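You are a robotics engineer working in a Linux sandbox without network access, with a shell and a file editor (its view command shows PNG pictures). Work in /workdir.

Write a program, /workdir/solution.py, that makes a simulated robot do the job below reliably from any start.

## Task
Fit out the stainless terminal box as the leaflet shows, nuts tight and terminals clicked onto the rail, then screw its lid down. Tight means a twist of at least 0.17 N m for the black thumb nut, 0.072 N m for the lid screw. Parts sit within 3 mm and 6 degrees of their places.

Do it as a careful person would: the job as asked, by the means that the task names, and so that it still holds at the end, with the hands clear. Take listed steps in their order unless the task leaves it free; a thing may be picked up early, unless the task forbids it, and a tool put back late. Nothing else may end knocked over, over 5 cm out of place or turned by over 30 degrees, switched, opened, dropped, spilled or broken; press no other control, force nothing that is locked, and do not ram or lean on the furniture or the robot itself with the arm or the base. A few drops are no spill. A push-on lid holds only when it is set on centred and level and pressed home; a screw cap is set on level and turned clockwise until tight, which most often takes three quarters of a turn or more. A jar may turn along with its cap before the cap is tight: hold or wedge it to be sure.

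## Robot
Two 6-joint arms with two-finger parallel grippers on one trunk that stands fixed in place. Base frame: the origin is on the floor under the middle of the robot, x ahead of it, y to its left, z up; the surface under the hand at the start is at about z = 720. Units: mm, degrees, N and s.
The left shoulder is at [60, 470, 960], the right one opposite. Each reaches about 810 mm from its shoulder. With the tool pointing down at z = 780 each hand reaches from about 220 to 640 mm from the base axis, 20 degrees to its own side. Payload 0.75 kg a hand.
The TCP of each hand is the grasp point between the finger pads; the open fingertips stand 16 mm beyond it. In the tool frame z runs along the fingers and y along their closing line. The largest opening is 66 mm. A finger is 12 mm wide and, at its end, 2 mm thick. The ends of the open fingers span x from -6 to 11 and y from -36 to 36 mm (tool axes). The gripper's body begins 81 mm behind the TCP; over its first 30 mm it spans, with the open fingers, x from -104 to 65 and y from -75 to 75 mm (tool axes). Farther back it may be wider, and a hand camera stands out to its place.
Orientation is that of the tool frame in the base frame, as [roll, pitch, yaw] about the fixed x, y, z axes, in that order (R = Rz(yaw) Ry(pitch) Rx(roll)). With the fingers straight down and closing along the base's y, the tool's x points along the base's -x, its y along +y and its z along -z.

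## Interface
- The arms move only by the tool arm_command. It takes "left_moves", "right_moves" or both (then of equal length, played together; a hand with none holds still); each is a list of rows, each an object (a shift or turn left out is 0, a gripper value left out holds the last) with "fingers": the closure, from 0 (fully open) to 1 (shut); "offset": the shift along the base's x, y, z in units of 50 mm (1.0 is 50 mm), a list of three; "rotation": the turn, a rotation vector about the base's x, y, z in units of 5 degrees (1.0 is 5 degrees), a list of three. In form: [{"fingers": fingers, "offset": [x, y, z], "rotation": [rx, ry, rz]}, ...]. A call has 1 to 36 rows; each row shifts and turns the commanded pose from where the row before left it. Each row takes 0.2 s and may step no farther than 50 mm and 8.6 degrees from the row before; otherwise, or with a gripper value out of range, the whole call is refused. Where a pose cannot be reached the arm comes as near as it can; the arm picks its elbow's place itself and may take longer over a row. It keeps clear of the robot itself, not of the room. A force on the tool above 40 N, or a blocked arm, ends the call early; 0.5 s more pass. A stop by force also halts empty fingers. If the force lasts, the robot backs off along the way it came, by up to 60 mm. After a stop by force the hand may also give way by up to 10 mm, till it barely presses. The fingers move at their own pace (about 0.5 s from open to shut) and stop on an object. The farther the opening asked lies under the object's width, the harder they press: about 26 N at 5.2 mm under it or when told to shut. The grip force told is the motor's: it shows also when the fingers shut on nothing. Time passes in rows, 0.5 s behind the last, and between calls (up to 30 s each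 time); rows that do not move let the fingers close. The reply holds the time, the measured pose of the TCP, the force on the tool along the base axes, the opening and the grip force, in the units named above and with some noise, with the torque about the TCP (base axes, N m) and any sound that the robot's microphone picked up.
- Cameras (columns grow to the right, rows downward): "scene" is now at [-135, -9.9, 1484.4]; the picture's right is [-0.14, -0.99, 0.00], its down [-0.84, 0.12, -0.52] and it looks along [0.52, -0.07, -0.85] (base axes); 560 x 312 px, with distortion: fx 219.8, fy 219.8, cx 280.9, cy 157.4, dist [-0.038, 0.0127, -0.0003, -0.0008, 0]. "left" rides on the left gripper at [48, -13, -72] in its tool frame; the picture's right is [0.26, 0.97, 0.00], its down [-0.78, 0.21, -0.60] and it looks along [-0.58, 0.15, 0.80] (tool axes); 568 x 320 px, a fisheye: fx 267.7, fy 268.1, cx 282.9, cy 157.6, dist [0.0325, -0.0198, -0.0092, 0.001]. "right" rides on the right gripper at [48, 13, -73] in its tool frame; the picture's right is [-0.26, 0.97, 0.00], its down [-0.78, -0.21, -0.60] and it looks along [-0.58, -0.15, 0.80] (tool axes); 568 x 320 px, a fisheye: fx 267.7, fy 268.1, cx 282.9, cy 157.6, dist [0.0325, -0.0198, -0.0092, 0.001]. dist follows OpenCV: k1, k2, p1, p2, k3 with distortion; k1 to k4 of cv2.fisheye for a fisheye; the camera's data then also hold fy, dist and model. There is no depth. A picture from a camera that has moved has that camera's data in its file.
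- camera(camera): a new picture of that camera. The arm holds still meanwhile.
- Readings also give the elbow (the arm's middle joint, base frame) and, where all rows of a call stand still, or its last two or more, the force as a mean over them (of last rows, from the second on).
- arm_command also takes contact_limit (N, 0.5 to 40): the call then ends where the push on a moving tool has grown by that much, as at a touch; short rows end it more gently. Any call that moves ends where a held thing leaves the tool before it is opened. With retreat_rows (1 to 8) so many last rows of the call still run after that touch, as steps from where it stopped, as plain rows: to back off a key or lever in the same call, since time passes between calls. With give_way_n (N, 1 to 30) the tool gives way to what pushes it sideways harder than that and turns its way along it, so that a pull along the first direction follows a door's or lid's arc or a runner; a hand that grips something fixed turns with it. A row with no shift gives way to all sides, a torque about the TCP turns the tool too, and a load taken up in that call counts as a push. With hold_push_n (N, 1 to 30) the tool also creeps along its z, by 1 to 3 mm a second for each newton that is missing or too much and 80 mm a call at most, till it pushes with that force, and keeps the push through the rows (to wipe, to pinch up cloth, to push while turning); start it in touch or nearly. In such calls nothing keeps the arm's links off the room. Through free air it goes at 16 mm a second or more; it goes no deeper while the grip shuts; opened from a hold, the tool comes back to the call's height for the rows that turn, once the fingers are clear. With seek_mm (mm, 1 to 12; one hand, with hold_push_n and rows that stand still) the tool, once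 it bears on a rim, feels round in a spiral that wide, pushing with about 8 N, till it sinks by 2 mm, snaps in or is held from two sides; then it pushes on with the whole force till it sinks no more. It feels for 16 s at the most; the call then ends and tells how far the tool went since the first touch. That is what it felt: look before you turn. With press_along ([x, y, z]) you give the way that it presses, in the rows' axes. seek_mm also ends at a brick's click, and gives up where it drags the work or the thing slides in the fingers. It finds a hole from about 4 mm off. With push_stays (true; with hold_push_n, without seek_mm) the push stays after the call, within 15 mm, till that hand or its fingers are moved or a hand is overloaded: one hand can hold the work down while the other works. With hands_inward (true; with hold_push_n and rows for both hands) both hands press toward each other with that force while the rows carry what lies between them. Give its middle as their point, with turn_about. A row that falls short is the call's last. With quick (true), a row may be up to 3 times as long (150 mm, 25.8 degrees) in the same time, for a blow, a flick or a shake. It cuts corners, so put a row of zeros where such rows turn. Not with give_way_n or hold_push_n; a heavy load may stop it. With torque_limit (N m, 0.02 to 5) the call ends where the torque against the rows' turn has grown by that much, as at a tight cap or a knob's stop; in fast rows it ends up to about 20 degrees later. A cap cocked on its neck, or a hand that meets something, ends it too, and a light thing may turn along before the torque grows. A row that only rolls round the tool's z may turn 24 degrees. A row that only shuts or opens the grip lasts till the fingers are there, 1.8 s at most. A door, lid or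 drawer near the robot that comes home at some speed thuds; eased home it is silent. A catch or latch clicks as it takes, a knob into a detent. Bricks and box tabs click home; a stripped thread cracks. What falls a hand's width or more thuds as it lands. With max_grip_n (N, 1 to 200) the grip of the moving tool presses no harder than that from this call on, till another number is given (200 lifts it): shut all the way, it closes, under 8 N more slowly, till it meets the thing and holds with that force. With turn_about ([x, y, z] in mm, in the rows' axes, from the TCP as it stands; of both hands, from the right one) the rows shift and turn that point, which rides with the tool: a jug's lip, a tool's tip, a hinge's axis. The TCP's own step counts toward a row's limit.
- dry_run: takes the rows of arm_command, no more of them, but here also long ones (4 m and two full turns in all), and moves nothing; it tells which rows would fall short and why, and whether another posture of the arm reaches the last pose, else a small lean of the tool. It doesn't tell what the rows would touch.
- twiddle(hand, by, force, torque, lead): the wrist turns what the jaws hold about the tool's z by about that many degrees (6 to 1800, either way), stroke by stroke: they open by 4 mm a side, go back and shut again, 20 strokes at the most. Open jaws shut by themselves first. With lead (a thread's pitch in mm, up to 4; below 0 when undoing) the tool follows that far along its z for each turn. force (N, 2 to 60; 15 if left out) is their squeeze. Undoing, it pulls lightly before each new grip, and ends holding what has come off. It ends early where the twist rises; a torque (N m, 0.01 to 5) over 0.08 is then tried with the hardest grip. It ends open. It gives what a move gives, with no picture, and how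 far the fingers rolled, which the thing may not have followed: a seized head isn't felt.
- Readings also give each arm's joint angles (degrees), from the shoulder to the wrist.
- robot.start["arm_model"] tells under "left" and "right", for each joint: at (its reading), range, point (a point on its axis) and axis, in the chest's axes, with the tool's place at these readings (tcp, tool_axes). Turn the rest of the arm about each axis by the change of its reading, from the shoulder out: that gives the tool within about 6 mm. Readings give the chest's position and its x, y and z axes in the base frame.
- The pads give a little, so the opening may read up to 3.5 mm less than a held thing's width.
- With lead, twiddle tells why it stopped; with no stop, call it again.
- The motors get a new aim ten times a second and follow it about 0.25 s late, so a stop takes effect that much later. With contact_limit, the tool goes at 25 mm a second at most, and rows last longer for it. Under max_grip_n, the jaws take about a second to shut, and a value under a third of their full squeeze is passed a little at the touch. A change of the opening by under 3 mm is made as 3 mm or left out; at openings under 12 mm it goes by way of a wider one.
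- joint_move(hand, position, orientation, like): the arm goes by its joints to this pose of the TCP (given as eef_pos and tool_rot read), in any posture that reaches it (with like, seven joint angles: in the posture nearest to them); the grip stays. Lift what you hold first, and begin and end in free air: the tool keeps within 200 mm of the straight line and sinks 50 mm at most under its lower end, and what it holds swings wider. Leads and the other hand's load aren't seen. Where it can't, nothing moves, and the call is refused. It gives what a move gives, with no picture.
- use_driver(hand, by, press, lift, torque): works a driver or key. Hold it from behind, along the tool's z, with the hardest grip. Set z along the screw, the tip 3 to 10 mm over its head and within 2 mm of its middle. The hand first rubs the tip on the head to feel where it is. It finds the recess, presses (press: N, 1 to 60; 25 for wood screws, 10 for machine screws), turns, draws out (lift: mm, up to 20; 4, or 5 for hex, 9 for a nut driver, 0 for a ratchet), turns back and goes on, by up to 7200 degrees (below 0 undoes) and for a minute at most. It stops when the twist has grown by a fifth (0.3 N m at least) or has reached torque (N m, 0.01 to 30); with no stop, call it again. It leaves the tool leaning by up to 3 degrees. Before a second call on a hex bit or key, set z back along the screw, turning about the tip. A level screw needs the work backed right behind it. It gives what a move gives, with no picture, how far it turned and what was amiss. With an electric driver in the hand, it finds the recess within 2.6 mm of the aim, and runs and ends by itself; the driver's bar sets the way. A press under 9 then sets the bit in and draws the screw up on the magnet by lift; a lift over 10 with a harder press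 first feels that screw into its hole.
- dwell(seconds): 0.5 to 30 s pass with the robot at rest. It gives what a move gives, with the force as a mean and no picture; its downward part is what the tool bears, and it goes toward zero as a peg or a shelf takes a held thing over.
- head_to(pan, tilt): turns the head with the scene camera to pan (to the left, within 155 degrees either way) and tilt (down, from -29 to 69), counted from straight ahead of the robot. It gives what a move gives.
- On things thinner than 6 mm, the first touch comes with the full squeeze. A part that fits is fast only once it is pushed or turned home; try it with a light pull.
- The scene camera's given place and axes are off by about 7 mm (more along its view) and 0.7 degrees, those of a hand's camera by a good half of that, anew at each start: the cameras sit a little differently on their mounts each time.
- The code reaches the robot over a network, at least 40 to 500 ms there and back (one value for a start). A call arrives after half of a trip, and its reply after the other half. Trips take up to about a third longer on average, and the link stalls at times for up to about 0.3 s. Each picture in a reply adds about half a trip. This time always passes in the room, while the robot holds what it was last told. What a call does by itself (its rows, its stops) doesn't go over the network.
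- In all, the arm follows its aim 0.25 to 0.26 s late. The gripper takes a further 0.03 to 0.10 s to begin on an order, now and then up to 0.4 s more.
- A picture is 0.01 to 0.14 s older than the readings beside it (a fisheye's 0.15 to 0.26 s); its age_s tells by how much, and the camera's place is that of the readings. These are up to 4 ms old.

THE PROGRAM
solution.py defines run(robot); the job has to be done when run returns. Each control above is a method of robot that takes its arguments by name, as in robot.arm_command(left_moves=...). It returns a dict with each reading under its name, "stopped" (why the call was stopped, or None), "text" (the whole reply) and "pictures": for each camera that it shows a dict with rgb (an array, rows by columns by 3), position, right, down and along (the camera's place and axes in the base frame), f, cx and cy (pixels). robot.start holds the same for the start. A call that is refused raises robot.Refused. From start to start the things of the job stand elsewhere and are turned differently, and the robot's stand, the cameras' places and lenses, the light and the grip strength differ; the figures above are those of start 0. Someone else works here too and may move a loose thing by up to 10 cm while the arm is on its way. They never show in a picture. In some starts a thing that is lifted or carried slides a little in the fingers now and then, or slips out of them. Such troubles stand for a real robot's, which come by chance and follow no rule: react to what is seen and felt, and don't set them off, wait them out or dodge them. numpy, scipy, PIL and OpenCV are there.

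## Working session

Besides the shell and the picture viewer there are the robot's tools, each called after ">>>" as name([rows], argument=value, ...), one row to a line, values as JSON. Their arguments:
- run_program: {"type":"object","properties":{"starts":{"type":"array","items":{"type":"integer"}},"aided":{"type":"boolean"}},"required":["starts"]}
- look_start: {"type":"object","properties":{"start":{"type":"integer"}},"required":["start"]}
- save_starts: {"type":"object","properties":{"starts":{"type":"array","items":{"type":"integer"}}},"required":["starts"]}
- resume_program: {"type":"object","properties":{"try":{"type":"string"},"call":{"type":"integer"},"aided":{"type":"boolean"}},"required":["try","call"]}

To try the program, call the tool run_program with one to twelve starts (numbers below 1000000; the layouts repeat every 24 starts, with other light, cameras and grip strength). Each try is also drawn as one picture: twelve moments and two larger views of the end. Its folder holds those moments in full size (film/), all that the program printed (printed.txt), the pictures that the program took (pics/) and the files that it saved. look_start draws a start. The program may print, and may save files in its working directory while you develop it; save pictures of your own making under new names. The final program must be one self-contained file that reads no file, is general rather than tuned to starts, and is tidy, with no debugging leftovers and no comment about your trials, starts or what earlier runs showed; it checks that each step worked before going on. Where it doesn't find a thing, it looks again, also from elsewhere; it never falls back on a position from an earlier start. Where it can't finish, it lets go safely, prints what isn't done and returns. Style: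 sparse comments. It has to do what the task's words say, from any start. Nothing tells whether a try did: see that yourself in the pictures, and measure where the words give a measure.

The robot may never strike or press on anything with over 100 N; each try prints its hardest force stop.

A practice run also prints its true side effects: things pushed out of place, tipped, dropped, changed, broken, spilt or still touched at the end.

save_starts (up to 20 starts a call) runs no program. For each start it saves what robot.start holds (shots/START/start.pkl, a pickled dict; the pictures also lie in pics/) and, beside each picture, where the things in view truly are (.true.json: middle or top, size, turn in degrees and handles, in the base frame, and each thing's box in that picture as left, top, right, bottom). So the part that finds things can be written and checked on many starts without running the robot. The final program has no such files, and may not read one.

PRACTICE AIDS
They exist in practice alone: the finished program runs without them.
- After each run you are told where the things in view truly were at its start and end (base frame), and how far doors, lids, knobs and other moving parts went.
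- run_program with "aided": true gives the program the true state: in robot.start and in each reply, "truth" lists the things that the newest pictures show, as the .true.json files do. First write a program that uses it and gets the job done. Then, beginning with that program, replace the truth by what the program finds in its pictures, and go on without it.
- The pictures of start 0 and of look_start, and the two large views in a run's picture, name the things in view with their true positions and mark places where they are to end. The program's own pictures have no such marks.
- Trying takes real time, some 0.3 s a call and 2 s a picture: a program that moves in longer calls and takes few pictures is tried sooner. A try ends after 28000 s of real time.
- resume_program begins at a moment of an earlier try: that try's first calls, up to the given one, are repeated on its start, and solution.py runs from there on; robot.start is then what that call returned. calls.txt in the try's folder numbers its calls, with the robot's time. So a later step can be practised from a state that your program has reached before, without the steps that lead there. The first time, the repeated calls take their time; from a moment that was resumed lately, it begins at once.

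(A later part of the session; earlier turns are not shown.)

View /workdir/s149.png

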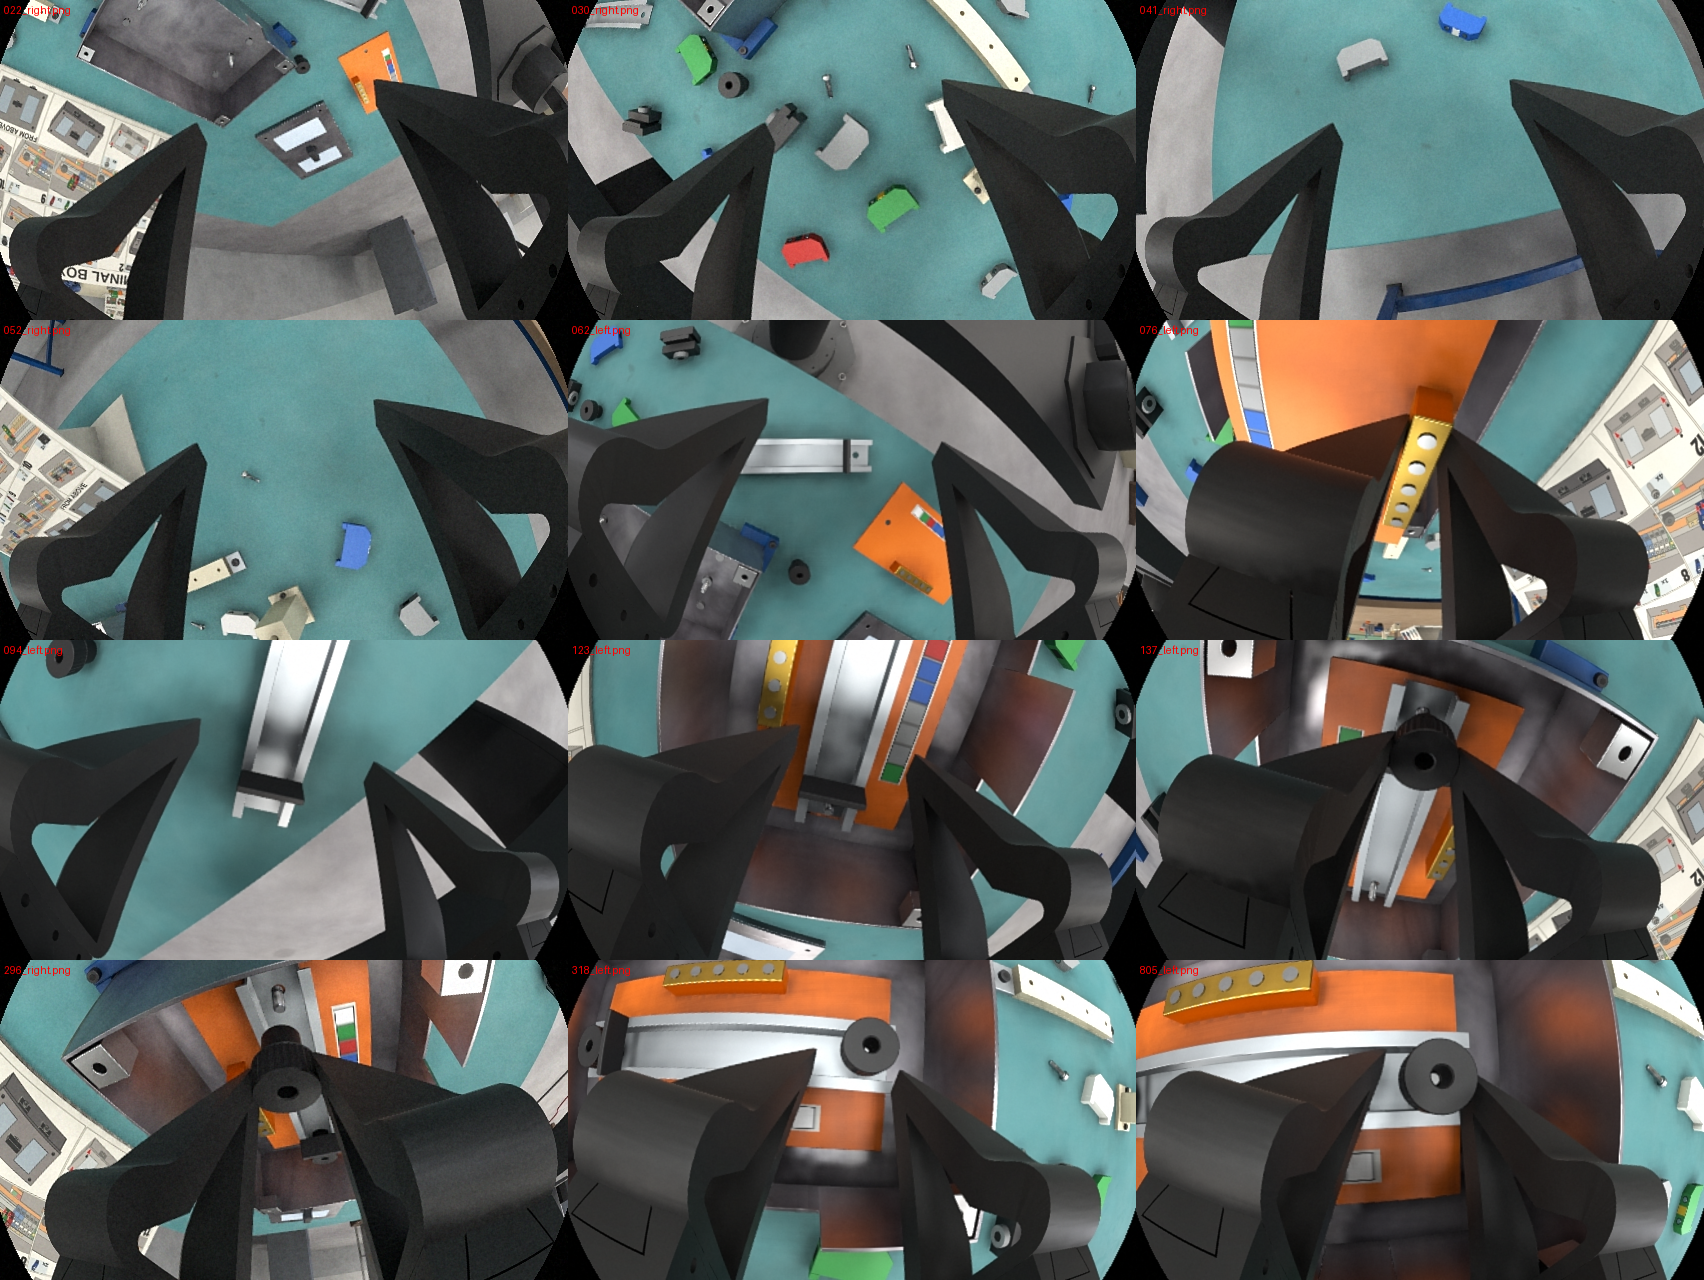

